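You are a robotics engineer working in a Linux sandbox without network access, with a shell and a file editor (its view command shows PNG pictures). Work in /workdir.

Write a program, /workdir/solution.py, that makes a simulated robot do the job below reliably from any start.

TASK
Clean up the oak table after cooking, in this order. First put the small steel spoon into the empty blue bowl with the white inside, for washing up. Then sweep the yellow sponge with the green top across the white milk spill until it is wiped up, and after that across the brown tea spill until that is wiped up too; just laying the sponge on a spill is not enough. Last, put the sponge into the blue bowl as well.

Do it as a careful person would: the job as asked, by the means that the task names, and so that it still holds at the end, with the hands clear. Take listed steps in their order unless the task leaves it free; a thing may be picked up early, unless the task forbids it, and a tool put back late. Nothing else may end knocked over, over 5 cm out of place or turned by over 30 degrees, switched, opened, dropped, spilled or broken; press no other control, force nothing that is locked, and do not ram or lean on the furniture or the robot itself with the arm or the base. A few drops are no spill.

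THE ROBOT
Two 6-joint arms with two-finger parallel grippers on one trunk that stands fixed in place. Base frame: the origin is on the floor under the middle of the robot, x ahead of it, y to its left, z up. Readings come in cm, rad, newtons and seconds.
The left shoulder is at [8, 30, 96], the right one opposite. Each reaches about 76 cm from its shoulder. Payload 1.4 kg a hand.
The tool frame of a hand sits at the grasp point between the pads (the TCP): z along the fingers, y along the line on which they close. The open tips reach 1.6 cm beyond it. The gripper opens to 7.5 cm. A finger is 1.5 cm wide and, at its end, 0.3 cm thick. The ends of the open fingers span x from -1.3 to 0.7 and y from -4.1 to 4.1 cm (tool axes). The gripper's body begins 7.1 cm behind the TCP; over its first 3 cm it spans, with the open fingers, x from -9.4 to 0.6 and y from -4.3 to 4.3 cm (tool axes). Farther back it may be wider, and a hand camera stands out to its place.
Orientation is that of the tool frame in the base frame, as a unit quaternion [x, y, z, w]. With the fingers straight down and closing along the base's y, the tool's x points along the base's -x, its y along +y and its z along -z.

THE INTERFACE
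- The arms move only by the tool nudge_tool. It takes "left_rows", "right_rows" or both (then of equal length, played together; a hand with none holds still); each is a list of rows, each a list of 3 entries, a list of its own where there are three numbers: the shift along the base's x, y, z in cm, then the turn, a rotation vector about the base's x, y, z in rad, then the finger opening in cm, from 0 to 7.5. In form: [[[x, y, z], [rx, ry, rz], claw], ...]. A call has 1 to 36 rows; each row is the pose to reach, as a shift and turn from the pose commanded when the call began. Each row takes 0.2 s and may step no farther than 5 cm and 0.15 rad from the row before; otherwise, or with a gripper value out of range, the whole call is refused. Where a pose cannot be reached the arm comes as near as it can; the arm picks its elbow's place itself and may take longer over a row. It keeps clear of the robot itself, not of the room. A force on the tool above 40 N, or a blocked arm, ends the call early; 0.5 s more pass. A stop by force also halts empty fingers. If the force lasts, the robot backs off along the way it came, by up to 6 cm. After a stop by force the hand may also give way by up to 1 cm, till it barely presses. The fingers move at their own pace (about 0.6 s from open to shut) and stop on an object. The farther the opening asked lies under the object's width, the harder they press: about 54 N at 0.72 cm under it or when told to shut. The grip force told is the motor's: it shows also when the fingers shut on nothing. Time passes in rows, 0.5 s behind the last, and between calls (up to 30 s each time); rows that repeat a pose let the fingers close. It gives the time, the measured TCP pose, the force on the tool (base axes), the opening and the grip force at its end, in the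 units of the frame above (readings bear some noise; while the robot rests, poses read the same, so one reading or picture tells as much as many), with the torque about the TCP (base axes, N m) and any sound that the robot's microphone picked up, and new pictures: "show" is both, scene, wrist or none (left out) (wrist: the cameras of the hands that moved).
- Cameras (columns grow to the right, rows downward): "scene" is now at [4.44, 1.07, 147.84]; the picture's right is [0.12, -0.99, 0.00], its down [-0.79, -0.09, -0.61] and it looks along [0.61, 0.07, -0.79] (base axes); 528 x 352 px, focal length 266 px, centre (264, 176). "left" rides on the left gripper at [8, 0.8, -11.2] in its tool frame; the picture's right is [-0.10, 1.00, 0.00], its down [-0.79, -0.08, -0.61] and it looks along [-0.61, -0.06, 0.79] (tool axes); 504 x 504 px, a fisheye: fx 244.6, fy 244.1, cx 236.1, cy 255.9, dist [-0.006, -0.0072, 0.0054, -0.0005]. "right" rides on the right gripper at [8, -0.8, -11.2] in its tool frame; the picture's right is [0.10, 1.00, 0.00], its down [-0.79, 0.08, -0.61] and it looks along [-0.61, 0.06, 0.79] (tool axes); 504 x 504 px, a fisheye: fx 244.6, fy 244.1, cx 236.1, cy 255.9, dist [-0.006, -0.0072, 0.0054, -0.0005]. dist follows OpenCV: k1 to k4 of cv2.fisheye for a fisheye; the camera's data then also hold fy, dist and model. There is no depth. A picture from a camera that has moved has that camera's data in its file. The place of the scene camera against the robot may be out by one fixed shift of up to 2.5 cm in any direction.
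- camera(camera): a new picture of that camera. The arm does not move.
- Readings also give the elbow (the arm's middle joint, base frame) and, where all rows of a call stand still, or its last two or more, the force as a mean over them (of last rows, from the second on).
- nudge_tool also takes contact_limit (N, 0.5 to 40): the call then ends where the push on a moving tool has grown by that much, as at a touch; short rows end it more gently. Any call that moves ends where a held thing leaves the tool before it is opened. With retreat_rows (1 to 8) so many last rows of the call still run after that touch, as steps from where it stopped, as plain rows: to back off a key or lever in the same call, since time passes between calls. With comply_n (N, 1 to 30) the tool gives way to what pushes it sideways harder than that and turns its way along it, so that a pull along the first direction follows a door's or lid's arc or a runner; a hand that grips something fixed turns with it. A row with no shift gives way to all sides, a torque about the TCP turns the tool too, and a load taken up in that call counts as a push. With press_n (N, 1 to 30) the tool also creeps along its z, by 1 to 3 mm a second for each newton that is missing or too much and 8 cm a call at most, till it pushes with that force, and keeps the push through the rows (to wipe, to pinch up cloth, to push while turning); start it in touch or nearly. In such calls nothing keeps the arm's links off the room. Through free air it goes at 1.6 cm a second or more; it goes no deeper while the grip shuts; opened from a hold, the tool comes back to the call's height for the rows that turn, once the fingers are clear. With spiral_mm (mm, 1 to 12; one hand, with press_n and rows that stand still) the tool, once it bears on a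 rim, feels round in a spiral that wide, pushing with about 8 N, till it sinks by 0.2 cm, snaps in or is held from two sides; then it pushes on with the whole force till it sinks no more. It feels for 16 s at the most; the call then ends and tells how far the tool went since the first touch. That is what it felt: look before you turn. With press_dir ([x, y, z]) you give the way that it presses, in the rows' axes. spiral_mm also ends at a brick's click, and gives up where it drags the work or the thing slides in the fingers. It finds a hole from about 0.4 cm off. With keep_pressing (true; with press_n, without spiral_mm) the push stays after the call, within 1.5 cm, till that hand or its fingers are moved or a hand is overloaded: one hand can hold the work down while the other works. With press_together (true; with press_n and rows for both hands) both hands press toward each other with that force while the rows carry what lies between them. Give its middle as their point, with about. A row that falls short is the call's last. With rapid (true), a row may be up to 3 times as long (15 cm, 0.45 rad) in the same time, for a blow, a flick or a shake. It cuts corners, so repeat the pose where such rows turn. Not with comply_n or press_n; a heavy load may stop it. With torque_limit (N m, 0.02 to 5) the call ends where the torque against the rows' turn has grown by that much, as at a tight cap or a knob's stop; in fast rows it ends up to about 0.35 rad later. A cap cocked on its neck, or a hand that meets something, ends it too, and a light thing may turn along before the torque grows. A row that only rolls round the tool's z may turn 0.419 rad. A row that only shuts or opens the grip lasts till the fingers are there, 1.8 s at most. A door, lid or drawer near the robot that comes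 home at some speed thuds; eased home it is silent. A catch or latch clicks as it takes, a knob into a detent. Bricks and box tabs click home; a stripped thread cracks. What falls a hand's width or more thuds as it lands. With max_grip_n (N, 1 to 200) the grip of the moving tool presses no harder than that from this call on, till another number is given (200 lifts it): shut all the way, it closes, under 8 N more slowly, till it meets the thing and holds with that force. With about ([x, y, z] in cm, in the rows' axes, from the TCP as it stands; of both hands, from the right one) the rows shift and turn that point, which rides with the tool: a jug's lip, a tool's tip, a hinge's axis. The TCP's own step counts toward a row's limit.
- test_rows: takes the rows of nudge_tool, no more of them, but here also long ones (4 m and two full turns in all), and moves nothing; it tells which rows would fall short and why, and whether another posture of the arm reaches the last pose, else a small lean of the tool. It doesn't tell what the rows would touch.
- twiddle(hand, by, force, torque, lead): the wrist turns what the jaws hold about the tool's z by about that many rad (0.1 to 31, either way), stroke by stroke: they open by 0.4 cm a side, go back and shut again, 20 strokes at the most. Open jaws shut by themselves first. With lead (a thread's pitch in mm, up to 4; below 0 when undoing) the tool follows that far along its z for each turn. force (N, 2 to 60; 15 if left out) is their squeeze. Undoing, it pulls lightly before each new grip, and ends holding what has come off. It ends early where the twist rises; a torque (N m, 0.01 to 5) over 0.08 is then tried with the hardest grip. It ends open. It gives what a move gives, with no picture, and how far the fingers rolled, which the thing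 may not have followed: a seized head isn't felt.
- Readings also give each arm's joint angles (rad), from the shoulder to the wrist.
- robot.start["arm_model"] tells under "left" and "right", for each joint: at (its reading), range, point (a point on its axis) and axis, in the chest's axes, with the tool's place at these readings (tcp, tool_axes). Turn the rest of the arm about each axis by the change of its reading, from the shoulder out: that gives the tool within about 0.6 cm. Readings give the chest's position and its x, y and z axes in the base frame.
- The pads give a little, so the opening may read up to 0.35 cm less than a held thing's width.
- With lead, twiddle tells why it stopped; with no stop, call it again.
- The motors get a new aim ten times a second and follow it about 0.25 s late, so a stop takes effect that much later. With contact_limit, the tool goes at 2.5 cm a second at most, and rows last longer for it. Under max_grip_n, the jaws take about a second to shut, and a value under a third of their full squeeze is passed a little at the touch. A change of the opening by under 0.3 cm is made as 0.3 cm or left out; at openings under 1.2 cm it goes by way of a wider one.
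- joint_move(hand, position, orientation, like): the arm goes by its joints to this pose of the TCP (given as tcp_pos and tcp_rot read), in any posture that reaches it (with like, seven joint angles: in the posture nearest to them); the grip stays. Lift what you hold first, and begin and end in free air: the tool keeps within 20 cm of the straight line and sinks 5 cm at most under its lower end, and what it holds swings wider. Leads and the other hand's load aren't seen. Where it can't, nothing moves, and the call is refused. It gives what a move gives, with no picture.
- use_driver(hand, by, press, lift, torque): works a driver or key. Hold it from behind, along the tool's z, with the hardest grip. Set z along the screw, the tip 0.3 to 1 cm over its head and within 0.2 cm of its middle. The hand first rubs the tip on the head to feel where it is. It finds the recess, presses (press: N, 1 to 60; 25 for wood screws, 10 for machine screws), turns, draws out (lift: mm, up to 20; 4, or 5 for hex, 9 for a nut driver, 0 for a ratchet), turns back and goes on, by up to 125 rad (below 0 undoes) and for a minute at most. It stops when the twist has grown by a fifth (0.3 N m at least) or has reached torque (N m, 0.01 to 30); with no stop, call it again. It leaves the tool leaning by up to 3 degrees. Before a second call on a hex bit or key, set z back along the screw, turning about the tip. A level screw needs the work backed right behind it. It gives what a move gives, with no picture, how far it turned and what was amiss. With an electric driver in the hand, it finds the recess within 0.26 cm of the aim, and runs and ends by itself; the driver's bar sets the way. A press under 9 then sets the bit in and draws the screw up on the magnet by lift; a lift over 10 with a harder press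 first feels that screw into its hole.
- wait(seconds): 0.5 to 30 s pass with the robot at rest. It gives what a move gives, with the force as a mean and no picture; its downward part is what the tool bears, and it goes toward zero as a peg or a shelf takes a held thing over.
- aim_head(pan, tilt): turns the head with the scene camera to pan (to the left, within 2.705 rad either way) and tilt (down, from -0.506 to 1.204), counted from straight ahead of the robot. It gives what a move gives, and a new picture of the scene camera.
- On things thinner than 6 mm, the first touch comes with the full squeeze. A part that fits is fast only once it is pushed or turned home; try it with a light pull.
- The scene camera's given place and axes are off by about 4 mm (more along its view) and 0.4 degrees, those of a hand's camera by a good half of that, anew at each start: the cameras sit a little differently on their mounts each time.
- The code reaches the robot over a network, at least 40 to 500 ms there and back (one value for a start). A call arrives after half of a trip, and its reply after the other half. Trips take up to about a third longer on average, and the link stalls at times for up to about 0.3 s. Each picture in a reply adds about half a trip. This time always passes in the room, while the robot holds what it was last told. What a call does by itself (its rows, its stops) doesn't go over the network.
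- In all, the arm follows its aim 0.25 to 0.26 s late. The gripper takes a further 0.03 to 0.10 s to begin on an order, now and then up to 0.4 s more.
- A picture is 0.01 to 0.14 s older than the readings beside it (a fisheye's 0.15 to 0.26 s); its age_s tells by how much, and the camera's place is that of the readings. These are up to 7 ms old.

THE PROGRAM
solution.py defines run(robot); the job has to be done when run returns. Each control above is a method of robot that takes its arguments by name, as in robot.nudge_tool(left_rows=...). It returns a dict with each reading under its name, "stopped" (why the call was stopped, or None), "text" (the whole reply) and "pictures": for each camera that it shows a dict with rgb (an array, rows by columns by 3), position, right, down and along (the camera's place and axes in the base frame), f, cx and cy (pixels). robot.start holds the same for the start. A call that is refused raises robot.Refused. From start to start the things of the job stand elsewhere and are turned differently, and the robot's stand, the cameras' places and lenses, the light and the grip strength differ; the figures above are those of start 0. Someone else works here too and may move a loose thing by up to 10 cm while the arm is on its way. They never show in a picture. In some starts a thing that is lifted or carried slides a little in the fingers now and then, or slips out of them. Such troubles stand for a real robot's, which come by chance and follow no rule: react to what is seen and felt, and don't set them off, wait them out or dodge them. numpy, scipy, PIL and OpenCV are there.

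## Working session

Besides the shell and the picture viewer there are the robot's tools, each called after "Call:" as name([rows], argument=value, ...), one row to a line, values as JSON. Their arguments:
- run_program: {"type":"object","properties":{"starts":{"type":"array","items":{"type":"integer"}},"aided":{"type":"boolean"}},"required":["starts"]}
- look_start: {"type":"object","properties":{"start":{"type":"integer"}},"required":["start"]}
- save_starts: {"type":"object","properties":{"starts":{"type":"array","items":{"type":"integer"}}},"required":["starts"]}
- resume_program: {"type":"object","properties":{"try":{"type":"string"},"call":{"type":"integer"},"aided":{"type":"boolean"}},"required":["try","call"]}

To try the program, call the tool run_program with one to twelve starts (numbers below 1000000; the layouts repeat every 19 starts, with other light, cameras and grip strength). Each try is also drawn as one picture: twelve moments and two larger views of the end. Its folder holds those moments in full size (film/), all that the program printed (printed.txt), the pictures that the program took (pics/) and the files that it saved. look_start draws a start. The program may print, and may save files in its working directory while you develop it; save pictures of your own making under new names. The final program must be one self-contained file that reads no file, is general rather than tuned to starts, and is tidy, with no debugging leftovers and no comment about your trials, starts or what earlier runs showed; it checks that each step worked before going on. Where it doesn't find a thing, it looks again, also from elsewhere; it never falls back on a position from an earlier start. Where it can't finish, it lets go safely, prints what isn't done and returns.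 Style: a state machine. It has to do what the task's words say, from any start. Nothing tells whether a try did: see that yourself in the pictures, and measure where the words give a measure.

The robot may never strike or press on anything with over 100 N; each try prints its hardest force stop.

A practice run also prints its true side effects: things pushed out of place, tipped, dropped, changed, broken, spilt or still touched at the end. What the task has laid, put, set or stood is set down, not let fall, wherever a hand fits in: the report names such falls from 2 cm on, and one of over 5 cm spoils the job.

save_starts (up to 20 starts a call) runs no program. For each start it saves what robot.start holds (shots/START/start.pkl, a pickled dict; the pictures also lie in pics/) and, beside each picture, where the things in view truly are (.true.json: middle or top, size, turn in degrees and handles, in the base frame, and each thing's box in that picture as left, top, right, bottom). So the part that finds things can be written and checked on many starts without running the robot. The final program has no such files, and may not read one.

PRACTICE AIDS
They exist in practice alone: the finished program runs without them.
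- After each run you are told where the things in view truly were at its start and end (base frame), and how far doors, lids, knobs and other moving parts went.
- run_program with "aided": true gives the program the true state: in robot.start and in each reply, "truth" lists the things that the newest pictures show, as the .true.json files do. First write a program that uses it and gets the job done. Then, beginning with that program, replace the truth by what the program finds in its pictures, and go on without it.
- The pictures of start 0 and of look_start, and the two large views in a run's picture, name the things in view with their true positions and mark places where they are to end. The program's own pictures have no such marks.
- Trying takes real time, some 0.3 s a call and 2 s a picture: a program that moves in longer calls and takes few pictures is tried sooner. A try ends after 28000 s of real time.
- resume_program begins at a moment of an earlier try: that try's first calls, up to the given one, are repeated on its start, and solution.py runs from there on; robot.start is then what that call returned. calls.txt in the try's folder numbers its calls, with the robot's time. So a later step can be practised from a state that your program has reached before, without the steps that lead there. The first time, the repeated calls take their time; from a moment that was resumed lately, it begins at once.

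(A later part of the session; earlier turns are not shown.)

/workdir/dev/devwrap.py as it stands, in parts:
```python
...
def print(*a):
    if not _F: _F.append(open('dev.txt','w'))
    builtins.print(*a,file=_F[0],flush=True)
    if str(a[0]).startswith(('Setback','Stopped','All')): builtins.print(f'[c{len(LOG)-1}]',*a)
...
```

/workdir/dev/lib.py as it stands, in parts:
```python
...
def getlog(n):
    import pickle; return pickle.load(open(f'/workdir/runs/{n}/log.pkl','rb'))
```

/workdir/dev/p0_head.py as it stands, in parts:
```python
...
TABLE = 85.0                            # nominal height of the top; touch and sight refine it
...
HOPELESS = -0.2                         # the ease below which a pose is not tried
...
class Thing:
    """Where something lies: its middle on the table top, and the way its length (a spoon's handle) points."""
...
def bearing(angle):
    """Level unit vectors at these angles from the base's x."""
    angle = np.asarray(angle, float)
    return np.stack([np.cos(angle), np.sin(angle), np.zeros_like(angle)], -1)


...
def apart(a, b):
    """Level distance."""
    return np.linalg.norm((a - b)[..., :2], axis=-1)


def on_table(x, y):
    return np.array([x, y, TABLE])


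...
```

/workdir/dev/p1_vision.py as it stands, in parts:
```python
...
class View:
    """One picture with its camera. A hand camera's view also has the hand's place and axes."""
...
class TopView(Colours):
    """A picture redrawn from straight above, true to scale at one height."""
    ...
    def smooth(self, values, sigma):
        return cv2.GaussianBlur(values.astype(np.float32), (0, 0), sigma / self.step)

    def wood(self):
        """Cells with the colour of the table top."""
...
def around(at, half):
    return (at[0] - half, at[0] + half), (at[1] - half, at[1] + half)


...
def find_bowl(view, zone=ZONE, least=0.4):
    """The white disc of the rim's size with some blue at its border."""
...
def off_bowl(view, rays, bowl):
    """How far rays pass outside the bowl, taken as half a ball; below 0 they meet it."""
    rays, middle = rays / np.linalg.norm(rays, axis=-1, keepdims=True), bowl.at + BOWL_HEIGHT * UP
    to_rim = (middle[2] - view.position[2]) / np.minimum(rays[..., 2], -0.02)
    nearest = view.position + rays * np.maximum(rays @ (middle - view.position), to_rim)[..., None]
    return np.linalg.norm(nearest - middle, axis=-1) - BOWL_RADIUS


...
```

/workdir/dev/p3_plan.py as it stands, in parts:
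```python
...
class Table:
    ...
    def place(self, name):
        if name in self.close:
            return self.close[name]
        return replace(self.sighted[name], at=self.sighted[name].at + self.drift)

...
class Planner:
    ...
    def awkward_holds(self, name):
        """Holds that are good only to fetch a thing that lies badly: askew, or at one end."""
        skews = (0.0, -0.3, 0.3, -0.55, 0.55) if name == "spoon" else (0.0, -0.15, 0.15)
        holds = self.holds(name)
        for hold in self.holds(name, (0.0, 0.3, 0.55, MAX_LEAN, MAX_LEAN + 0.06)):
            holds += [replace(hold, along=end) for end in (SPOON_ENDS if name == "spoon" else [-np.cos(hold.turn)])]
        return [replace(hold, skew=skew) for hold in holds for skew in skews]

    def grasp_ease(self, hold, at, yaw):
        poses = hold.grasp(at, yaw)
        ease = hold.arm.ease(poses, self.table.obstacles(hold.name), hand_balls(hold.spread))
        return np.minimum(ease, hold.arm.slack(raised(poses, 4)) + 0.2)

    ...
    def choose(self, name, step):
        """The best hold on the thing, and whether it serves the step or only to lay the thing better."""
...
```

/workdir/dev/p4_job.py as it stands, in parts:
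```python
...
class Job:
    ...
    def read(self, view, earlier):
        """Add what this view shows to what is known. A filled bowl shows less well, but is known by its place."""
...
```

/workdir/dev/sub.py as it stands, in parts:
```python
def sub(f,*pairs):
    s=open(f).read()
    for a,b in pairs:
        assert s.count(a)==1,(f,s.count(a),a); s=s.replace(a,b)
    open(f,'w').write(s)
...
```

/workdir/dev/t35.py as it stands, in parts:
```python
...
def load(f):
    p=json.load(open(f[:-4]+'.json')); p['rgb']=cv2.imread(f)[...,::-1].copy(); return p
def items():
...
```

```bash
cd /workdir/dev; cat p4_job.py devwrap.py x1.py
```

```text
# ---------------------------------------------------------------- the job

class State(Enum):
    SURVEY = auto()
    PICK = auto()
    GRIP = auto()
    OVER_BOWL = auto()
    STOW = auto()
    WIPE = auto()
    SET_DOWN = auto()
    RECOVER = auto()
    DONE = auto()


class Job:
    def __init__(self, robot):
        self.link = Link(robot)
        self.arms = [Arm(self.link, side) for side in ("left", "right")]
        self.table = Table()
        self.planner = Planner(self.arms, self.table)
        self.open_steps = list(STEPS)
        self.attempts = Counter()
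        self.lifted = set()                             # only what was lifted can have got into the bowl
        self.wiped = None                               # the spill that was wiped since the last survey
        self.hold = self.serves = self.purpose = None
        self.doubted = False                            # whether the bowl's place was doubted and then confirmed

    def run(self):
        handlers = {State.SURVEY: self.survey, State.PICK: self.pick, State.GRIP: self.grip,
                    State.OVER_BOWL: self.over_bowl, State.STOW: self.stow, State.WIPE: self.wipe,
                    State.SET_DOWN: self.set_down, State.RECOVER: self.recover}
        state = State.SURVEY
        try:
            while state is not State.DONE:
                try:
                    state = handlers[state]()
                except (Setback, *FAILED_FITS) as setback:
                    print(f"Setback: {setback}.")
                    self.count("setbacks", 14)
                    state = State.RECOVER
            print("All is done.")
        except Stuck as stuck:
            self.give_up()
            print(f"Stopped, since {stuck}. Not done: {'; '.join(STEPS[step] for step in self.open_steps)}.")

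    def count(self, what, limit):
        self.attempts[what] += 1
        if self.attempts[what] > limit:
            raise Stuck(f"there were too many {what}")

    # SURVEY

    def survey(self):
        """Look at the table, tick off what is done, and choose the hold for the next step."""
        self.park()
        table = self.table
        earlier, table.sighted, table.close, table.top = table.sighted, {}, {}, None
        for view in self.views():
            self.read(view, earlier)
            if not self.missing():
                break
        self.park()
        for name in self.missing():
            if name not in SPILLS or name == self.open_steps[0]:
                raise Stuck(f"the {name} cannot be found")
        self.doubted = False
        if not self.open_steps:
            return State.DONE
        if self.purpose != self.open_steps[0]:
            self.planner.failed.clear()
        self.purpose = self.open_steps[0]
        self.count(f"attempts to {STEPS[self.purpose]}", 8)
        self.hold, self.serves = self.planner.choose(tool_for(self.purpose), self.purpose)
        return State.PICK

    def park(self):
        for arm in self.arms:
            if np.linalg.norm(arm.pose[:3] - arm.rest[:3]) > 4:
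                arm.travel(arm.rest)
            arm.sag = 0.0

    def views(self):
        """Views of the table: from the head at several angles, then from each hand."""
        for pan, tilt in HEAD_POSES:
            yield View(self.link.call("aim_head", pan=pan, tilt=tilt)["pictures"]["scene"])
        for arm in self.arms:
            for x, inward in ((38, 15), (48, 28)):
                at = np.array([x, arm.base[1] - np.sign(arm.base[1]) * inward, TABLE + 22])
                arm.travel(hand_poses(at, azimuth(at - arm.base), 0.35))
                view = arm.look()
                view.position, view.tcp = view.position - self.table.drift, view.tcp - self.table.drift
                yield view
            self.park()

    def read(self, view, earlier):
        """Add what this view shows to what is known. A filled bowl shows less well, but is known by its place."""
        table, sighted = self.table, self.table.sighted
        top = TopView(view, TABLE)
        if table.top is None:
            table.top, table.edge = top, find_front_edge(top)
            if self.wiped is not None:
                self.wiped.check(top)
                self.wiped = None
        if "bowl" not in sighted:
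            fit = find_bowl(view, ZONE, 0.65) or "bowl" in earlier and find_bowl(view, around(earlier["bowl"].at, 11))
            if not fit:
                return
            sighted["bowl"] = fit.thing
        bowl = sighted["bowl"]
        if "sponge" not in sighted and (fit := find_sponge(view, bowl if "sponge" in self.lifted else None)):
            sighted["sponge"] = fit.thing
        if "spoon" not in sighted:
            shades = bowl_shades(view, bowl)
            if not self.lifted:
                table.empty_bowl = shades
            inside = view.tcp is None and np.mean(np.abs(shades - table.empty_bowl) > 0.12) > 0.05
            DBG('changed', np.mean(np.abs(shades - table.empty_bowl) > 0.12))
            if fit := find_spoon(view, ZONE, bowl, 0.68 if inside else 0.63):
                sighted["spoon"] = fit.thing
            elif inside:
                sighted["spoon"] = Thing(bowl.at, earlier.get("spoon", bowl).yaw, in_bowl=True)
        if "spoon" in sighted and "sponge" in sighted:
            taken = [(thing.at, 10 if name == "bowl" else 6) for name, thing in sighted.items()]
            for name in self.missing():
                if spill := find_spill(table.top, name, taken) or find_spill(top, name, taken):
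                    table.spills[name] = spill
        self.open_steps = [step for step in STEPS if not self.is_done(step)]

    def is_done(self, step):
        if step in SPILLS:
            return step in self.table.spills and self.table.spills[step].gone
        return step in self.table.sighted and self.table.sighted[step].in_bowl

    def missing(self):
        known = {*self.table.sighted, *self.table.spills}
        return [name for name in ("bowl", *STEPS) if name not in known]

    # PICK

    def pick(self):
        """Centre the hand just above the thing, by its own camera."""
        hold, arm = self.hold, self.hold.arm
        arm.opening = OPEN
        arm.travel(self.viewpoint(4), self.table.obstacles())
        for _ in range(3):
            if self.look_at(arm, hold.name) < 3.5:
                break
            arm.travel(self.viewpoint(4), self.table.obstacles(), arm.pose[2])
        arm.descend(self.viewpoint(), 0.8)
        if self.look_at(arm, hold.name) > 2.5:
            raise Setback(f"the {hold.name} has moved")
        self.table.calibrate(hold.name)
        if hold.spread < OPEN:
            arm.set_fingers(hold.spread)
        arm.settle(self.viewpoint(), 0.3, (0.3, 1, 0.2), tries=4)
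        return State.GRIP

    def viewpoint(self, back=0.0):
        """The lowest pose over the thing where the fingers and the camera clear it and all that stands near."""
        hold = self.hold
        tall = 1.5 if hold.name == "spoon" else SPONGE_WIDTH if hold.on_side else SPONGE_HEIGHT
        poses = self.grasp_pose(TIPS + 1.2 + tall + np.arange(0, 10, 0.25))
        free = room(poses, self.table.obstacles(hold.name), hand_balls(hold.arm.opening)) > 2
        free &= poses[:, 2] + tool_axes(poses)[:, 2] @ CAMERA_BALLS[1, :3] > TABLE + 8.5
        pose = poses[free.argmax()]
        return pose + hand_poses(back * (UP - np.sin(pose[4]) * bearing(pose[3])), 0.0, 0.0)

    def grasp_pose(self, height):
        """The pose to take hold at, with the TCP this high over the table."""
        hold, thing = self.hold, self.table.place(self.hold.name)
        if self.planner.grasp_ease(hold, thing.at, thing.yaw) < HOPELESS - 0.1:
            raise Setback(f"the {hold.name} no longer lies well for this hold")
        return raised(hold.grasp(thing.at, thing.yaw), height - hold.height)

    def look_at(self, arm, name):
        """Find a thing with the hand's camera; gives how far it is from where it was taken to be."""
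        view, before = arm.look(), self.table.place(name)
        if name == "sponge":
            fit = find_sponge(view)
        else:
            fit = (find_bowl if name == "bowl" else find_spoon)(view, around(before.at, 20))
        if fit is None or fit.tilt > 0.2:
            raise Setback(f"the {arm.side} hand does not see the {name}")
        if name == "sponge":
            self.hold.on_side = fit.thing.on_side
            fit.thing.yaw = before.yaw + wrap(2 * (fit.thing.yaw - before.yaw)) / 2
        self.table.close[name] = fit.thing
        if name == "bowl" or abs(fit.rise) > 1:
            arm.learn_sag(-fit.rise)
        DBG('look', name, fit.thing.at[:2], np.degrees(fit.thing.yaw), 'tilt', np.degrees(fit.tilt), 'rise', fit.rise, 'sag', arm.sag, 'misfit', fit.misfit)
        return apart(fit.thing.at, before.at)

    # GRIP

    def grip(self):
        """Feel for the table, close the fingers and lift. They close gently on the spoon, which holds salt."""
        hold, arm, table = self.hold, self.hold.arm, self.table
        goal = self.grasp_pose(TIPS + 1.2)
        if not arm.descend(goal, 0.4):
            raise Setback(f"the {arm.side} hand met something beside the {hold.name}")
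        as_sighted = goal[:3] + table.sighted[hold.name].at - table.place(hold.name).at
        if hold.name == "spoon" and table.inside_edge(as_sighted) < 5:
            arm.keep_off_brink(np.array([-1, table.edge[1], 0]))
            arm.touch_down(3)
            arm.set_fingers(hold.width + 1.1, GENTLE_GRIP)
        arm.touch_down(3)
        arm.learn_sag(arm.pose[2] - TABLE - TIPS)
        if hold.name == "spoon":
            arm.set_fingers(0.0, GENTLE_GRIP)
            arm.set_fingers(0.0, FULL_GRIP if hold.along > 0 else 15)
        else:
            arm.lift(0.25)
            arm.set_fingers(0.0, SPONGE_GRIP)
        if not hold.is_firm():
            arm.lift(1.5)
            raise Setback(f"the {arm.side} hand missed the {hold.name}")
        arm.hold = hold
        self.lifted.add(hold.name)
        arm.lift(CARRY)
        arm.step_aside(table.obstacles(hold.name))
        if not self.serves:
            return State.SET_DOWN
        return State.WIPE if self.purpose in SPILLS else State.OVER_BOWL

    # OVER_BOWL

    def over_bowl(self):
        """Carry the thing level to above the bowl, and find that with the hand's camera."""
        hold, table = self.hold, self.table
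        self.count("looks for the bowl", 16)
        goal = self.release_pose()
        above = raised(goal, TABLE + 14 - goal[2])
        hold.arm.travel(hand_poses(above[:3], above[3], hold.lean), table.obstacles(hold.name))
        if abs(above[4] - hold.lean) > 0.05:
            hold.arm.follow(hold.arm.within_reach(above), 1.0)
        if self.look_at(hold.arm, "bowl") > 3:
            self.doubted = False
            return State.OVER_BOWL
        table.calibrate("bowl")
        return State.STOW

    def release_pose(self):
        plan = self.planner.stow(self.hold)
        if plan.ease < HOPELESS:
            raise Setback("the bowl is out of reach with this hold")
        return plan.poses

    # STOW

    def stow(self):
        """Lower the thing in and let go. If the bowl seems gone from under it, look once more from above."""
        hold, table = self.hold, self.table
        arm, goal = hold.arm, self.release_pose()
        arm.settle(raised(goal, arm.pose[2] - goal[2] - 1), 0.6, (1, 1, 0))
        for above in (3.5, 0):
            if not arm.descend(raised(goal, above), 0.5) and arm.pose[2] > goal[2] + 3.5:
                raise Setback(f"the {hold.name} met something on its way into the bowl")
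            if not self.doubted and not shows_bowl(arm.look(), table.place("bowl")):
                self.doubted = True
                arm.lift(TABLE + 14 - arm.pose[2])
                return State.OVER_BOWL
        if hold.name == "spoon":
            table.sighted["spoon"].yaw = goal[3] - hold.turn
        self.let_go(arm, 2.8 if hold.name == "spoon" else OPEN)
        return State.SURVEY

    def let_go(self, arm, opening):
        """Open the fingers, higher up if they jam, and draw them slowly straight up."""
        arm.hold = None
        for _ in range(3):
            arm.set_fingers(opening)
            if arm.reading("opening") > opening - 0.7:
                break
            arm.set_fingers(max(0.0, float(arm.reading("opening")) - 1))
            arm.lift(2)
        arm.follow(arm.within_reach(raised(arm.pose, np.linspace(0, 6, 7))), 1.2)

    # WIPE

    def wipe(self):
        """Press the sponge on the table beside the spill and sweep it to and fro, in three lanes."""
        hold, arm = self.hold, self.hold.arm
        ends = self.planner.wipe(hold, self.purpose).poses
        forward = hand_poses(bearing(ends[0, 3]), 0.0, 0.0)
        self.wiped = self.table.spills[self.purpose]
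        for shift, way in zip(LANES, (1, -1, 1)):
            lane = arm.within_reach(np.linspace(*ends[::way], 15) + shift * forward)
            start = lane[1]
            arm.travel(raised(start, CARRY), self.table.obstacles("sponge"))
            arm.descend(raised(start, 0.8), 0.7)
            arm.touch_down(WIPE_FORCE)
            stroke = np.vstack([lane[2:], lane[-1], lane[::-1], lane[0]])
            arm.play([[(pose[:3] - start[:3]).tolist(), [0, 0, 0], arm.opening] for pose in stroke],
                     press_n=WIPE_FORCE, press_dir=[0, 0, -1])
            arm.lift(CARRY)
        self.purpose = next(step for step in self.open_steps[1:] if step not in self.missing())
        return State.SET_DOWN

    # SET_DOWN

    def set_down(self):
        """Lay the held thing on a free place, turned to suit what it is needed for next."""
        hold, arm = self.hold, self.hold.arm
        goal = self.planner.rest(hold, self.purpose)
        arm.travel(raised(goal, CARRY), self.table.obstacles(hold.name))
        arm.descend(raised(goal, 0.8), 1.0)
        arm.touch_down(2)
        self.let_go(arm, hold.spread)
        return State.SURVEY

    # RECOVER

    def recover(self):
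        """Free the hands after a setback."""
        if self.hold is not None:
            self.planner.failed.append(self.hold)
        for arm in self.arms:
            if arm.hold is not None:
                arm.lift(max(0.5, TABLE + arm.hold.height + CARRY - arm.pose[2]))
                return State.SET_DOWN
            if arm.pose[2] < TABLE + 10:
                self.let_go(arm, max(arm.opening, self.hold.spread if self.hold else OPEN))
        return State.SURVEY

    def give_up(self):
        """Put down what is held and take the hands away, as far as that can still be done."""
        with suppress(Setback, *FAILED_FITS):
            if self.recover() is State.SET_DOWN:
                self.set_down()
        for arm in self.arms:
            if arm.hold is not None:
                with suppress(Setback):
                    arm.play(arm.stay(30), press_n=3, press_dir=[0, 0, -1])
                with suppress(Setback):
                    self.let_go(arm, arm.hold.spread)
        with suppress(Setback):
            self.park()


def tool_for(step):
    return "spoon" if step == "spoon" else "sponge"


def run(robot):
    Job(robot).run()


# ---- development wrapper
import pickle, traceback
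np.set_printoptions(suppress=True, precision=2, linewidth=200)
import builtins
_F=[]
def print(*a):
    if not _F: _F.append(open('dev.txt','w'))
    builtins.print(*a,file=_F[0],flush=True)
    if str(a[0]).startswith(('Setback','Stopped','All')): builtins.print(f'[c{len(LOG)-1}]',*a)
LOG=[]; TRUTH={}; NOW=['start']
TN={'spoon':'steel spice spoon','sponge':'sponge','bowl':'cereal bowl'}
def DBG(*a): print('  #',*[np.round(x,2) if not isinstance(x,str) and x is not None else x for x in a])
def _note(tag,r):
    LOG.append((tag,r))
    for t in r.get('truth') or []: TRUTH[t['name']]=t
_call=Link.call
def call(self,control,**k):
    r=_call(self,control,**k); _note(NOW[0],r)
    for side in('left','right'):
        rows=k.get(side+'_rows')
        if rows:
            a=Arm(self,side); p=a.pose
            print(f"    c{len(LOG)-1} t{r['time_s']} {side[0]} n{len(rows)}{' P' if 'press_n' in k else ''} d{np.round(rows[-1][0],1)} -> {p[:3]} h{np.degrees(p[3]):.0f} l{np.degrees(p[4]):.0f} F{r[side+'_ft_force']} j{r[side+'_joint angles'][3]:.2f} op{r[side+'_opening']} g{r[side+'_finger_force']}",r['stopped'] or '',[q for q in r if 'reach' in q or 'sound' in q or 'hear' in q] or '')
    return r
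Link.call=call
def _truth(name,at):
    t=TRUTH.get(TN[name]); return '' if t is None else f"err {at[:2]-t['centre'][:2]} z{t['centre'][2]}"
def _state(n):
    f=getattr(Job,n)
    def g(self):
        NOW[0]=n; print('STATE',n,'call',len(LOG)-1,self.purpose); s=f(self)
        if n=='survey':
            for k,t in self.table.sighted.items(): print('  seen',k,t.at[:2],f'{np.degrees(t.yaw):.0f}','side'*t.on_side,'in'*t.in_bowl,_truth(k,t.at))
            print('  spills',{k:v.at[:2] for k,v in self.table.spills.items()},'left',{k:np.round(v.left,2).tolist() for k,v in self.table.spills.items()},'drift',self.table.drift[:2])
            if s is State.PICK: h=self.hold; print('  hold',h.name,h.arm.side,f'turn {h.turn:.1f} lean {np.degrees(h.lean):.0f} along {h.along} skew {h.skew}',self.serves)
        return s
    setattr(Job,n,g)
for n in('survey','pick','grip','over_bowl','stow','wipe','set_down','recover'): _state(n)
_look=Job.look_at
def look_at(self,arm,name):
    m=_look(self,arm,name); print(f'  look c{len(LOG)-1}',name,f'moved {m:.1f}',_truth(name,self.table.close[name].at)); return m
Job.look_at=look_at
_run=run
def run(robot):
    _note('start',robot.start)
    try: _run(robot)
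    finally: pickle.dump(LOG,open('log.pkl','wb'))

def _run(robot):
    j=Job(robot); a=j.arms[1]; a.look()
    for o in (6.5,5.5,4.5,0):
        a.set_fingers(o,8); a.look()
    a.lift(3); a.look()
```

```bash
cd /workdir; ls -d tries/* 2>/dev/null | tail -15; ls; cat dev/lib.py dev/ev.py dev/fe.py dev/t42.py dev/sub.py dev/mkexp.sh
```

```text
dev
pics
runs
shots
solution.py
start0
DB=[]
def DBG(*a): DB.append(a)
exec(''.join(open('/workdir/dev/'+f).read() for f in('p0_head.py','p1_vision.py','p2_arm.py','p3_plan.py','p4_job.py')))
np.set_printoptions(suppress=True,precision=2,linewidth=200)
def syaw(g):
    k=np.array(g['corners'])[:,:2]; e=max([k[1]-k[0],k[2]-k[1]],key=np.linalg.norm); return np.arctan2(e[1],e[0])
def hview(r,side): return View(r['pictures'][side],np.array(r[side+'_tcp_pos']),Rotation.from_quat(r[side+'_tcp_rot']).as_matrix())
def getlog(n):
    import pickle; return pickle.load(open(f'/workdir/runs/{n}/log.pkl','rb'))
# compact digest of a try's dev log
import sys,re,glob
for d in [x for p in sys.argv[2:] for x in sorted(glob.glob('/workdir/runs/'+p))]:
    print('==',d.split('/')[-1]); keep=sys.argv[1]
    for l in open(d+'/dev.txt'):
        l=re.sub(r'\s+',' ',l.replace('array','').replace(', dtype=float64','').replace(', dtype=float32','')).strip()
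        if keep=='s':
            if l.startswith('spills'): print('  ',l[l.index('left'):])
            elif l.startswith(('hold','Setback','Stopped','All')) or ('reach' in l) or 'sound' in l: print('  ',l[:170])
        elif re.search(keep,l): print('  ',l[:170])
# first and last survey pictures of tries of the final build
import glob,sys,cv2,numpy as np
ims=[]
for pat in sys.argv[1:]:
  for d in sorted(glob.glob('/workdir/runs/'+pat)):
    S=[f for f in sorted(glob.glob(d+'/pics/*_scene.png')) if '/000_' not in f]
    if not S: continue
    for f in (S[0],S[-1]):
        im=cv2.resize(cv2.imread(f)[85:235,150:400],None,fx=1.5,fy=1.5,interpolation=cv2.INTER_CUBIC); cv2.putText(im,d.split('_')[-1]+' '+f.split('/')[-1][:3],(2,12),0,0.45,(0,255,255)); ims.append(im)
while len(ims)%4: ims.append(ims[0]*0)
cv2.imwrite('/tmp/a.png',np.vstack([np.hstack(ims[k:k+4]) for k in range(0,len(ims),4)]))
from t35 import *
import sys
for d in sorted(x for p in sys.argv[1:] for x in glob.glob('/workdir/runs/'+p)):
    S=[f for f in sorted(glob.glob(d+'/pics/*_scene.png')) if '/000_' not in f]
    if not S: continue
    v=View(load(S[0])); b=find_bowl(v).thing; s=find_sponge(v).thing; o=find_spoon(v,ZONE,b).thing
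    top=TopView(v,TABLE); sp=[find_spill(top,k,[(b.at,10),(s.at,6),(o.at,6)]) for k in SPILLS]; out=[]
    for f in S[1:]:
        v=View(load(f)); top=TopView(v,TABLE); bb=find_bowl(v,around(b.at,16))
        out.append(f"{f.split('/')[-1][:3]}:{sp[0].contrast(top).max()/sp[0].depth:.2f}/{sp[1].contrast(top).max()/sp[1].depth:.2f}"+(f' b{apart(bb.thing.at,b.at):.1f}' if bb and apart(bb.thing.at,b.at)>1 else ''))
    print(d.split('_')[-1],*out)
def sub(f,*pairs):
    s=open(f).read()
    for a,b in pairs:
        assert s.count(a)==1,(f,s.count(a),a); s=s.replace(a,b)
    open(f,'w').write(s)
def between(f,a,b,new):
    s=open(f).read(); i=s.index(a); j=s.index(b,i); open(f,'w').write(s[:i]+new+s[j:])
#!/bin/bash
# build an experiment: parts + dev wrapper + the given file (which redefines _run)
cd /workdir/dev; cat p0_head.py p1_vision.py p2_arm.py p3_plan.py p4_job.py devwrap.py $1 > ../solution.py
```

```bash
cd /workdir; ls runs | tail -20; cd dev; python3 ev.py 'STATE|seen|hold|look|Setback|Stopped|score' '037_start207'; ls ../runs/037_start207 ../runs/037_start207/pics; cat ../runs/037_start207/calls.txt | head -40
```

```text
034_start209
034_start212
034_start215
034_start216
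034_start81
035_start208
036_start208
037_start207
037_start208
037_start226
037_start227
037_start228
037_start229
037_start230
037_start231
037_start232
037_start233
037_start235
037_start239
038_start208
== 037_start207
   STATE survey call 0 None
   # bowl score 1.0 6.8
   # spoon score 0.88
   # milk score 1.0 0.28
   # tea score 0.73 0.13
   seen bowl [ 47.88 -24.04] -1 err [-1.32 1.46] z88.4
   seen sponge [39.23 5.08] 166 err [-1.57 1.38] z86.6
   seen spoon [61.3 -9.6] -1 err [-0.8 1.4] z85.6
   hold spoon right turn 0.0 lean 45 along 2.3 skew 0.0 False
   STATE pick call 3 spoon
   # spoon score 0.81
   # look spoon [ 62.14 -10.4 ] 356.87 tilt 3.7 rise -0.68 sag 0.0 misfit 1.09
   look c5 spoon moved 1.2 err [0.04 0.6 ] z85.6
   # spoon score 0.74
   # look spoon [ 62.06 -10.5 ] 356.62 tilt 4.04 rise -0.86 sag 0.0 misfit 1.13
   look c8 spoon moved 0.1 err [-0.04 0.5 ] z85.6
   STATE grip call 9 spoon
   STATE set_down call 16 spoon
   STATE survey call 21 spoon
   # bowl score 1.0 6.8
   # spoon score 0.81
   seen bowl [ 47.9 -24.05] -4 err [-1.3 1.45] z88.4
   seen sponge [39.28 5.08] 166 err [-1.52 1.38] z86.6
   seen spoon [47.74 -8.22] 24 err [-1.06 1.18] z85.6
   hold spoon right turn 0.0 lean 20 along 2.3 skew 0.0 True
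   STATE pick call 23 spoon
   # spoon score 0.69
   # look spoon [ 47.92 -14.2 ] 33.54 tilt 2.62 rise -0.11 sag 0.0 misfit 1.27
   look c25 spoon moved 5.1 err [-0.18 2.2 ] z85.6
   # spoon score 0.34
   Setback: the right hand does not see the spoon.
   STATE recover call 27 spoon
   STATE survey call 27 spoon
   # bowl score 1.0 6.8
   # spoon score 0.51
   # spoon score 0.52
   # spoon score 0.5
   # spoon score 0.52
   # spoon score 0.49
   # spoon score 0.37
   # spoon score 0.24
   # spoon score 0.38
   # spoon score 0.54
   STATE recover call 45 spoon
   Stopped, since the spoon cannot be found. Not done: put the spoon into the bowl; wipe up the milk; wipe up the tea; put the sponge into the bowl.
../runs/037_start207:
calls.txt
dev.txt
film
film.png
log.pkl
pics
printed.txt
solution.py

../runs/037_start207/pics:
000_left.json
000_left.png
000_right.json
000_right.png
000_scene.json
000_scene.png
004_scene.json
004_scene.png
007_right.json
007_right.png
011_right.json
011_right.png
031_scene.json
031_scene.png
034_right.json
034_right.png
036_right.json
036_right.png
039_scene.json
039_scene.png
040_scene.json
040_scene.png
041_scene.json
041_scene.png
042_scene.json
042_scene.png
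043_scene.json
043_scene.png
045_left.json
045_left.png
050_left.json
050_left.png
055_right.json
055_right.png
058_right.json
058_right.png
1 4.1 s nudge_tool
2 7.4 s nudge_tool
3 8.9 s aim_head
4 16.3 s nudge_tool
5 16.6 s camera
6 20.4 s nudge_tool
7 22.1 s nudge_tool
8 22.5 s camera
9 26.1 s nudge_tool
10 27.4 s nudge_tool
11 28.5 s nudge_tool
12 31.0 s nudge_tool
13 36.4 s nudge_tool
14 38.2 s nudge_tool
15 39.6 s nudge_tool
16 40.9 s nudge_tool
17 43.4 s nudge_tool
18 44.7 s nudge_tool
19 47.1 s nudge_tool
20 49.2 s nudge_tool
21 51.4 s nudge_tool
22 55.8 s nudge_tool
23 57.1 s aim_head
24 64.5 s nudge_tool
25 64.8 s camera
26 69.1 s nudge_tool
27 69.5 s camera
28 73.7 s nudge_tool
29 75.1 s aim_head
30 78.4 s aim_head
31 81.4 s aim_head
32 84.8 s aim_head
33 87.8 s aim_head
34 92.5 s nudge_tool
35 92.8 s camera
36 98.9 s nudge_tool
37 100.7 s nudge_tool
38 101.0 s camera
39 106.1 s nudge_tool
40 107.3 s nudge_tool
```

```bash
cd /workdir/runs/037_start207/pics; python3 -c "
import cv2,numpy as np
a=cv2.resize(cv2.imread('039_scene.png')[100:226,230:356],None,fx=4,fy=4,interpolation=cv2.INTER_CUBIC)
b=cv2.imread('036_right.png'); c=cv2.imread('058_right.png')
cv2.imwrite('/tmp/a.png',np.hstack([a,b,c]))"
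```

```text
(no output)
```

View /tmp/a.png

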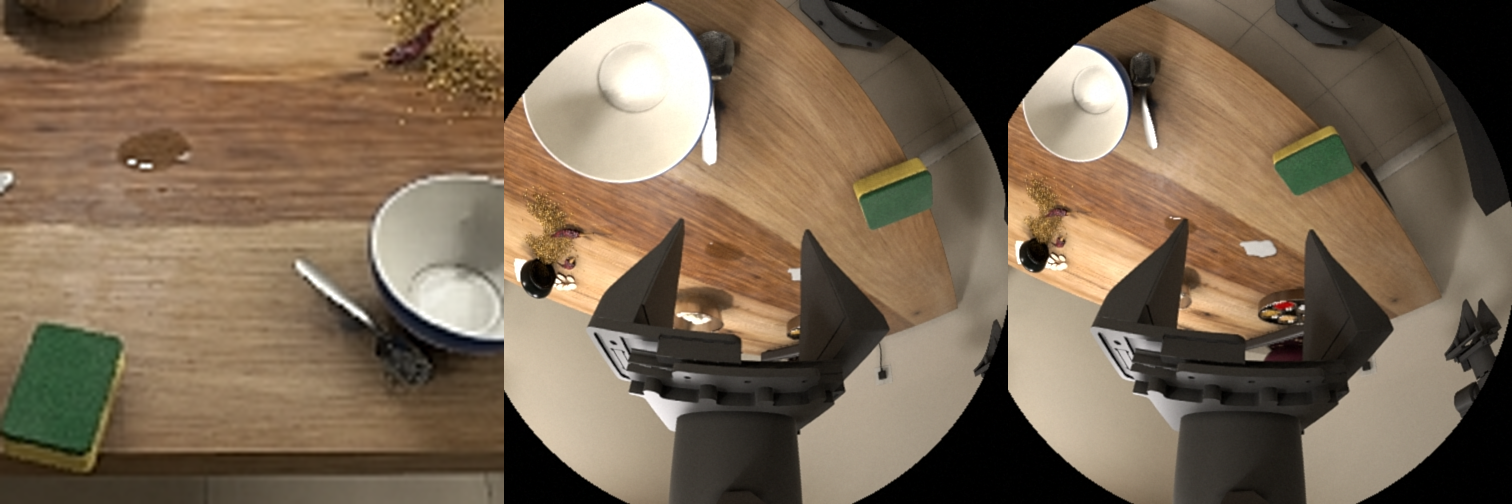

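```bash
cd /workdir/dev; cat > t57.py <<'EOF'
from lib import *
L=getlog('037_start207')
class R: pass
r=R(); r.start=L[0][1]
j=Job(r); t=j.table
t.sighted={'bowl':Thing(on_table(49.2,-25.5)),'sponge':Thing(on_table(40.8,3.7),np.radians(166)),'spoon':Thing(on_table(47.9,-18.1),np.radians(33))}
for h in sorted(j.planner.awkward_holds('spoon'),key=lambda h:-j.planner.grasp_ease(h,t.place('spoon').at,t.place('spoon').yaw))[:8]:
    print(h.arm.side,h.turn,h.lean,h.along,h.skew,j.planner.grasp_ease(h,t.place('spoon').at,t.place('spoon').yaw))
try:
    h,s=j.planner.choose('spoon','spoon'); print(h.arm.side,h.turn,h.lean,h.along,h.skew,s)
except Stuck as e: print(e)
# map: for spoons near the bowl, how often is there no hold?
rng=np.random.default_rng(0); out=[]
for k in range(300):
    b=on_table(rng.uniform(46,58),rng.uniform(-30,25)); a=rng.uniform(0,6.28); yaw=rng.uniform(0,6.28)
    s=b+rng.uniform(5,16)*bearing(a); line=s+np.linspace(-7,7,15)[:,None]*bearing(yaw)
    d=apart(line,b).min()
    if d<5.5 or d>11 or line[:,0].min()<37: continue
    t.sighted={'bowl':Thing(b),'spoon':Thing(s,yaw)}
    e=max(j.planner.grasp_ease(h,s,yaw) for h in j.planner.awkward_holds('spoon'))
    out.append((d,e))
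out=np.array(out)
for lo in (5.5,6.5,7.5,8.5,9.5): m=(out[:,0]>=lo)&(out[:,0]<lo+1); print(lo,m.sum(),(out[m,1]<HOPELESS).mean(),(out[m,1]<0.1).mean())
EOF
python3 t57.py; grep -l "moved [3-9]\.\|moved 1[0-9]" ../runs/0[23]*/dev.txt | wc -l; ls -d ../runs/0[23]* | wc -l
```

```text
right 0.0 0.3 5.0 0.55 -0.11609824377098325
right 0.0 0.0 2.3 0.55 -0.1775024564462579
right 0.0 0.3 5.0 0.3 -0.23501008907169396
right 0.0 0.08777777777777779 2.3 0.55 -0.3599849559133843
right 0.0 0.17555555555555558 2.3 0.3 -0.48478105389007986
right 0.0 0.17555555555555558 2.3 0.55 -0.48478105389007986
right 0.0 0.08777777777777779 2.3 0.3 -0.4858352009471303
right 0.0 0.26333333333333336 2.3 0.55 -0.5008456757531472
right 0.0 0.0 2.3 0.55 False
5.5 26 0.6923076923076923 0.8076923076923077
6.5 31 0.45161290322580644 0.5806451612903226
7.5 35 0.5142857142857142 0.6285714285714286
8.5 28 0.35714285714285715 0.5357142857142857
9.5 21 0.38095238095238093 0.47619047619047616
19
69
```

```bash
cd /workdir/dev; cat mc.py; cat tp.py; grep -H "moved [3-9]\.\|moved 1[0-9]" ../runs/0[123]*/dev.txt | sed 's/.*runs.//; s/.dev.txt//' | cut -c1-90
```

```text
from lib import *; from common import load,IDS; from ds import masala
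rng=np.random.default_rng(0)
for name in('spoon','sponge'):
  tot=Counter(); bad=[]
  for i in IDS:
    s,T=load(i)
    class R: start=s
    j=Job(R); t=j.table; m=masala(T) if ('round steel masala box' in T or 'wooden tikki presser' in T) else on_table(76.1,44.3)
    P=lambda n: on_table(*T[n]['centre'][:2])
    base={'bowl':Thing(P('cereal bowl')),'spoon':Thing(P('steel spice spoon'),np.radians(T['steel spice spoon']['yaw'])),'sponge':Thing(P('sponge'),syaw(T['sponge']))}
    for k in range(60 if i in(3,17,11) else 10):
        t.sighted=dict(base); b=base[name]
        th=Thing(b.at+rng.uniform(6,10)*bearing(rng.uniform(0,6.28)),b.yaw+rng.uniform(-.4,.4)); t.sighted[name]=th
        pts=th.at+np.linspace(-1,1,7)[:,None]*(7 if name=='spoon' else 3)*bearing(th.yaw)
        r=1 if name=='spoon' else 3
        if apart(pts,base['bowl'].at).min()<7.4+r+0.5 or pts[:,0].min()<m[0]-39+r: continue
        if apart(pts,base['sponge' if name=='spoon' else 'spoon'].at).min()<6+r: continue
        g=max(j.planner.grasp_ease(h,th.at,th.yaw) for h in j.planner.holds(name)); f=max(j.planner.grasp_ease(h,th.at,th.yaw) for h in j.planner.awkward_holds(name))
        tot['n']+=1; tot['weak']+=g<0.1; tot['lost']+=g<HOPELESS; tot['lost far']+=max(g,f)<HOPELESS
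        if 0:
            h,_=j.planner.choose(name,'spoon'); print('    ',i,th.at[:2].round(),round(np.degrees(th.yaw)),h.arm.side,round(h.turn),round(h.lean,2),h.along,h.skew,j.planner.grasp_ease(h,th.at,th.yaw).round(1))
        if max(g,f)<HOPELESS: bad.append((i,th.at[:2].round().tolist(),round(np.degrees(th.yaw)),round(max(g,f),1),'bowl %.0f'%apart(pts,base['bowl'].at).min()))
  print(name,tot); 
  for b in bad[:25]: print('  ',b)
from lib import *; from common import load,IDS; from ds import masala; import time
for i in IDS:
    s,T=load(i)
    class R: start=s
    j=Job(R); t=j.table; m=masala(T) if ('round steel masala box' in T or 'wooden tikki presser' in T) else on_table(76.1,44.3)
    P=lambda n: on_table(*T[n]['centre'][:2])
    t.sighted={'bowl':Thing(P('cereal bowl')),'spoon':Thing(P('steel spice spoon'),np.radians(T['steel spice spoon']['yaw'])),'sponge':Thing(P('sponge'),syaw(T['sponge']))}
    t.spills={'milk':Spill('milk',m+[-14,-26.6,0],None),'tea':Spill('tea',m+[-10,-42.3,0],None)}
    o=f'{i} '; t0=time.time()
    for step in STEPS:
        n=tool_for(step); h,ok=j.planner.choose(n,step); th=t.place(n); p=j.planner.use(h,step)
        o+=f"| {step} {h.arm.side[0]} t{h.turn:.0f} l{np.degrees(h.lean):.0f} g{j.planner.grasp_ease(h,th.at,th.yaw):.1f} u{p.ease:.1f}{'' if ok else ' RELOC'} "
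        if step in SPILLS: o+=f'len{apart(*p.poses):.0f} '
        if step=='spoon': t.sighted['spoon']=Thing(P('cereal bowl'),p.poses[3]-h.turn,in_bowl=True)
    print(o,f'{time.time()-t0:.1f}')
010_start40:  look c9 spoon [47.53 -8.16] 266 moved 7.2 tilt [0. 0.] rise 0.0 misfit 0.0 e
010_start44:  look c9 spoon [40.1 -0.1] 275 moved 7.2 tilt [-0.4 -0.1] rise 0.0 misfit 0.4
010_start53:  look c5 spoon [34.46 -1.79] 281 moved 5.4 tilt [0. 0.] rise 0.0 misfit 0.0 e
010_start53:  look c10 spoon [34.82 -6.78] 102 moved 5.1 tilt [0. 0.] rise 0.0 misfit 0.0 
010_start53:  look c16 spoon [34.42 -2.1 ] 280 moved 5.1 tilt [0. 0.] rise 0.0 misfit 0.0 
010_start53:  look c27 spoon [34.48 -1.88] 281 moved 5.3 tilt [0. 0.] rise 0.0 misfit 0.0 
010_start53:  look c32 spoon [34.62 -5.66] 101 moved 3.9 tilt [0. 0.] rise 0.0 misfit 0.0 
010_start53:  look c38 spoon [34.45 -1.69] 281 moved 5.5 tilt [0. 0.] rise 0.0 misfit 0.0 
010_start53:  look c43 spoon [34.44 -4.68] 101 moved 3.0 tilt [0. 0.] rise 0.0 misfit 0.0 
010_start53:  look c49 spoon [34.52 -1.68] 281 moved 5.5 tilt [0. 0.] rise 0.0 misfit 0.0 
010_start53:  look c54 spoon [34.62 -5.76] 102 moved 4.0 tilt [0. 0.] rise 0.0 misfit 0.0 
010_start53:  look c60 spoon [34.45 -1.69] 281 moved 5.5 tilt [0. 0.] rise 0.0 misfit 0.0 
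010_start53:  look c71 spoon [34.43 -1.59] 280 moved 5.6 tilt [0. 0.] rise 0.0 misfit 0.0 
010_start53:  look c76 spoon [34.78 -6.78] 101 moved 5.2 tilt [0. 0.] rise 0.0 misfit 0.0 
010_start53:  look c82 spoon [34.45 -1.69] 281 moved 5.5 tilt [0. 0.] rise 0.0 misfit 0.0 
010_start53:  look c87 spoon [34.39 -4.78] 102 moved 3.1 tilt [0. 0.] rise 0.0 misfit 0.0 
016_start53:  look c5 spoon [34.59 -3.55] 280 moved 3.7 tilt [-4.3 -0. ] rise 0.4 misfit 0
016_start53:  look c10 spoon [42.09 -9.35] 278 moved 9.8 tilt [4.4 0.4] rise -0.4 misfit 1
016_start53:  look c16 spoon [ 42.6 -11.2] 284 moved 3.0 tilt [ 1.4 -1.5] rise -0.1 misfit
016_start53:  look c150 bowl [ 69.84 -32.5 ] 47 moved 13.0 tilt [-10.6   4.2] rise 0.6 mis
018_start57:  look c6 spoon moved 3.0 err [ 0.77 -1.42] z85.6
018_start57:  look c10 spoon moved 10.2 err [ 0.68 -1.91] z85.6
018_start57:  look c17 spoon moved 3.0 err [ 0.33 -1.16] z85.6
018_start58:  look c9 spoon moved 5.7 err [-0.37  0.41] z85.6
018_start72:  look c5 spoon moved 5.8 err [0.33 2.62] z85.6
018_start72:  look c23 bowl moved 3.4 err [ 1.63 -0.14] z88.4
018_start72:  look c38 sponge moved 3.2 err [0.31 0.36] z86.6
018_start72:  look c80 sponge moved 3.6 err [-1.2   2.26] z86.6
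018_start74:  look c10 spoon moved 8.8 err [0.45 0.17] z85.6
021_start57:  look c6 spoon moved 3.0 err [ 0.77 -1.41] z85.6
021_start57:  look c56 sponge moved 8.4 err [0.04 0.11] z86.6
021_start57:  look c156 bowl moved 8.2 err [ 1.17 -0.19] z88.4
021_start58:  look c18 bowl moved 6.5 err [ 0.12 -0.15] z88.4
021_start58:  look c33 sponge moved 8.3 err [-0.16  0.16] z86.6
021_start58:  look c133 bowl moved 9.3 err [-0.22 -1.  ] z88.4
021_start59:  look c20 bowl moved 5.5 err [0.25 0.3 ] z88.4
021_start59:  look c35 sponge moved 6.1 err [-0.54 -0.23] z86.6
021_start59:  look c137 bowl moved 7.5 err [0.06 0.09] z88.4
021_start60:  look c52 sponge moved 8.0 err [0.33 0.86] z86.6
021_start60:  look c154 bowl moved 6.9 err [ 0.07 -0.52] z88.4
021_start61:  look c19 bowl moved 5.9 err [-0.14  0.21] z88.4
021_start61:  look c34 sponge moved 7.4 err [0.1  1.05] z86.6
021_start61:  look c138 bowl moved 7.1 err [ 0.35 -0.22] z88.4
021_start62:  look c19 bowl moved 8.3 err [ 0.02 -0.28] z88.4
021_start62:  look c34 sponge moved 5.2 err [-0.02  0.61] z86.6
021_start63:  look c21 bowl moved 10.5 err [-0.51  0.49] z88.4
021_start63:  look c36 sponge moved 9.5 err [-0.    0.48] z86.6
021_start63:  look c171 bowl moved 4.5 err [ 1.48 -2.56] z88.4
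021_start63:  look c173 bowl moved 3.0 err [-0.2  -0.04] z88.4
021_start64:  look c17 bowl moved 8.0 err [ 0.05 -1.49] z88.4
021_start64:  look c32 sponge moved 9.0 err [-0.58  0.76] z86.6
024_start57:  look c6 spoon moved 3.1 err [ 0.76 -1.35] z85.6
024_start60:  look c65 spoon moved 3.1 err [-0.53 -0.9 ] z85.6
025_start61:  look c24 spoon moved 8.9 err [-0.6   0.64] z85.6
031_start81:  look c9 spoon moved 7.8 err [ 1.88 -1.04] z85.6
031_start83:  look c9 spoon moved 6.1 err [-0.94 -0.07] z85.6
033_start53:  look c5 spoon moved 3.7 err [0.45 2.35] z85.6
033_start53:  look c24 bowl moved 3.1 err [0.61 0.4 ] z88.4
033_start75:  look c29 spoon moved 8.8 err [-0.74 -0.14] z85.6
037_start207:  look c25 spoon moved 5.1 err [-0.18  2.2 ] z85.6
037_start227:  look c9 spoon moved 6.9 err [-0.88 -0.2 ] z85.6
037_start228:  look c31 spoon moved 9.0 err [-0.87 -0.63] z85.6
037_start232:  look c9 spoon moved 6.9 err [-0.4   0.95] z85.6
```

```bash
cd /workdir/dev; sed -e "s/for name in('spoon','sponge')/for name in('spoon',)/" -e "s/60 if i in(3,17,11) else 10/30/" -e "s/<7.4+r+0.5/<5.5/" -e "s/bad\[:25\]/bad[:60]/" mc.py > mc2.py; time python3 mc2.py
```

```text
spoon Counter({'n': 320, 'weak': np.int64(51), 'lost': np.int64(38), 'lost far': np.int64(1)})
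   (7, [43.0, -13.0], -102, np.float64(-0.4), 'bowl 6')
real	0m44.390s
user	0m44.447s
sys	0m0.092s
```

```bash
cd /workdir/dev; nproc; cat > t58.py <<'EOF'
# regression set for the spoon finder: scene pictures and hand pictures with the truth
from lib import *
import glob,pickle
out=[]
for d in sorted(glob.glob('/workdir/runs/02[4-9]_*')+glob.glob('/workdir/runs/03[0-7]_*')):
    try: L=pickle.load(open(d+'/log.pkl','rb'))
    except Exception: continue
    T={}; n=d.split('/')[-1]
    for k,(tag,r) in enumerate(L):
        now={t['name']:t for t in r.get('truth') or []}; T.update(now)
        P=r.get('pictures') or {}
        if k==0 or 'cereal bowl' not in T or 'steel spice spoon' not in T: continue
        sp=T['steel spice spoon']; b=T['cereal bowl']
        inb=np.linalg.norm(np.array(sp['centre'][:2])-b['centre'][:2])<5 and sp['centre'][2]>86.5
        for cam,p in P.items():
            if cam=='scene': out.append((n,k,cam,p,None,None,sp,b,inb))
            elif tag in('pick','survey') and not inb: out.append((n,k,cam,p,np.array(r[cam+'_tcp_pos']),Rotation.from_quat(r[cam+'_tcp_rot']).as_matrix(),sp,b,inb))
print(Counter((o[2]=='scene',o[-1]) for o in out))
pickle.dump(out,open('/tmp/spoonset.pkl','wb'))
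EOF
python3 t58.py
```

```text
2Traceback (most recent call last):
  File "/workdir/dev/t58.py", line 17, in <module>
    elif tag in('pick','survey') and not inb: out.append((n,k,cam,p,np.array(r[cam+'_tcp_pos']),Rotation.from_quat(r[cam+'_tcp_rot']).as_matrix(),sp,b,inb))
                                                                             ~^^^^^^^^^^^^^^^^
KeyError: 'right_tcp_pos'
```

```bash
cd /workdir/dev; python3 - <<'EOF'
exec(open('sub.py').read())
sub('t58.py',("T={}; n=","T={}; R={}; n="),("        P=r.get","        R.update(r); P=r.get"),("np.array(r[cam+'_tcp_pos']),Rotation.from_quat(r[cam+'_tcp_rot'])","np.array(R[cam+'_tcp_pos']),Rotation.from_quat(R[cam+'_tcp_rot'])"),("            elif tag in('pick','survey') and not inb:","            elif tag in('pick','survey') and not inb and 'steel spice spoon' in now and not any(o[0]==n and o[-1] for o in out):"))
EOF
python3 t58.py
```

```text
Counter({(True, True): 187, (False, np.False_): 169, (True, np.False_): 107})
```

```bash
cd /workdir/dev; cat > t59.py <<'EOF'
from lib import *
import pickle
S=[o for o in pickle.load(open('/tmp/spoonset.pkl','rb')) if o[0]=='037_start207' and o[1]>=25]
rows=[]
for n,k,cam,p,tcp,tool,sp,b,inb in S:
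    if k in(31,32,33): continue
    v=View(p,tcp,tool); at=on_table(*sp['centre'][:2])
    top=TopView(v,TABLE+0.7,around(at,15),0.2); f=find_bowl(v,around(on_table(*b['centre'][:2]),14))
    tint=top.smooth(np.minimum(top.tint,0.6),0.15); dark=top.smooth(top.white,0.3)<np.median(top.white)-0.5
    ob=off_bowl(v,top.points-v.position,f.thing)<0.5 if f else dark*0
    print(k,cam,f and f.thing.at)
    ims=[np.exp(top.bright),tint/0.6*255,dark*128+ob*127,top.wood()*255]
    rows.append(np.vstack([cv2.resize(np.clip(i,0,255).astype(np.uint8)[:150,:150][::-1,::-1],None,fx=1.5,fy=1.5) for i in ims]))
cv2.imwrite('/tmp/a.png',np.hstack(rows))
EOF
python3 t59.py
```

```text
25 right [ 49.6  -24.96  85.  ]
27 right [ 49.   -24.62  85.  ]
29 scene [ 47.9  -24.05  85.  ]
30 scene [ 47.8  -24.11  85.  ]
35 left None
38 left None
42 right [ 49.08 -24.82  85.  ]
44 right [ 48.81 -24.78  85.  ]
```

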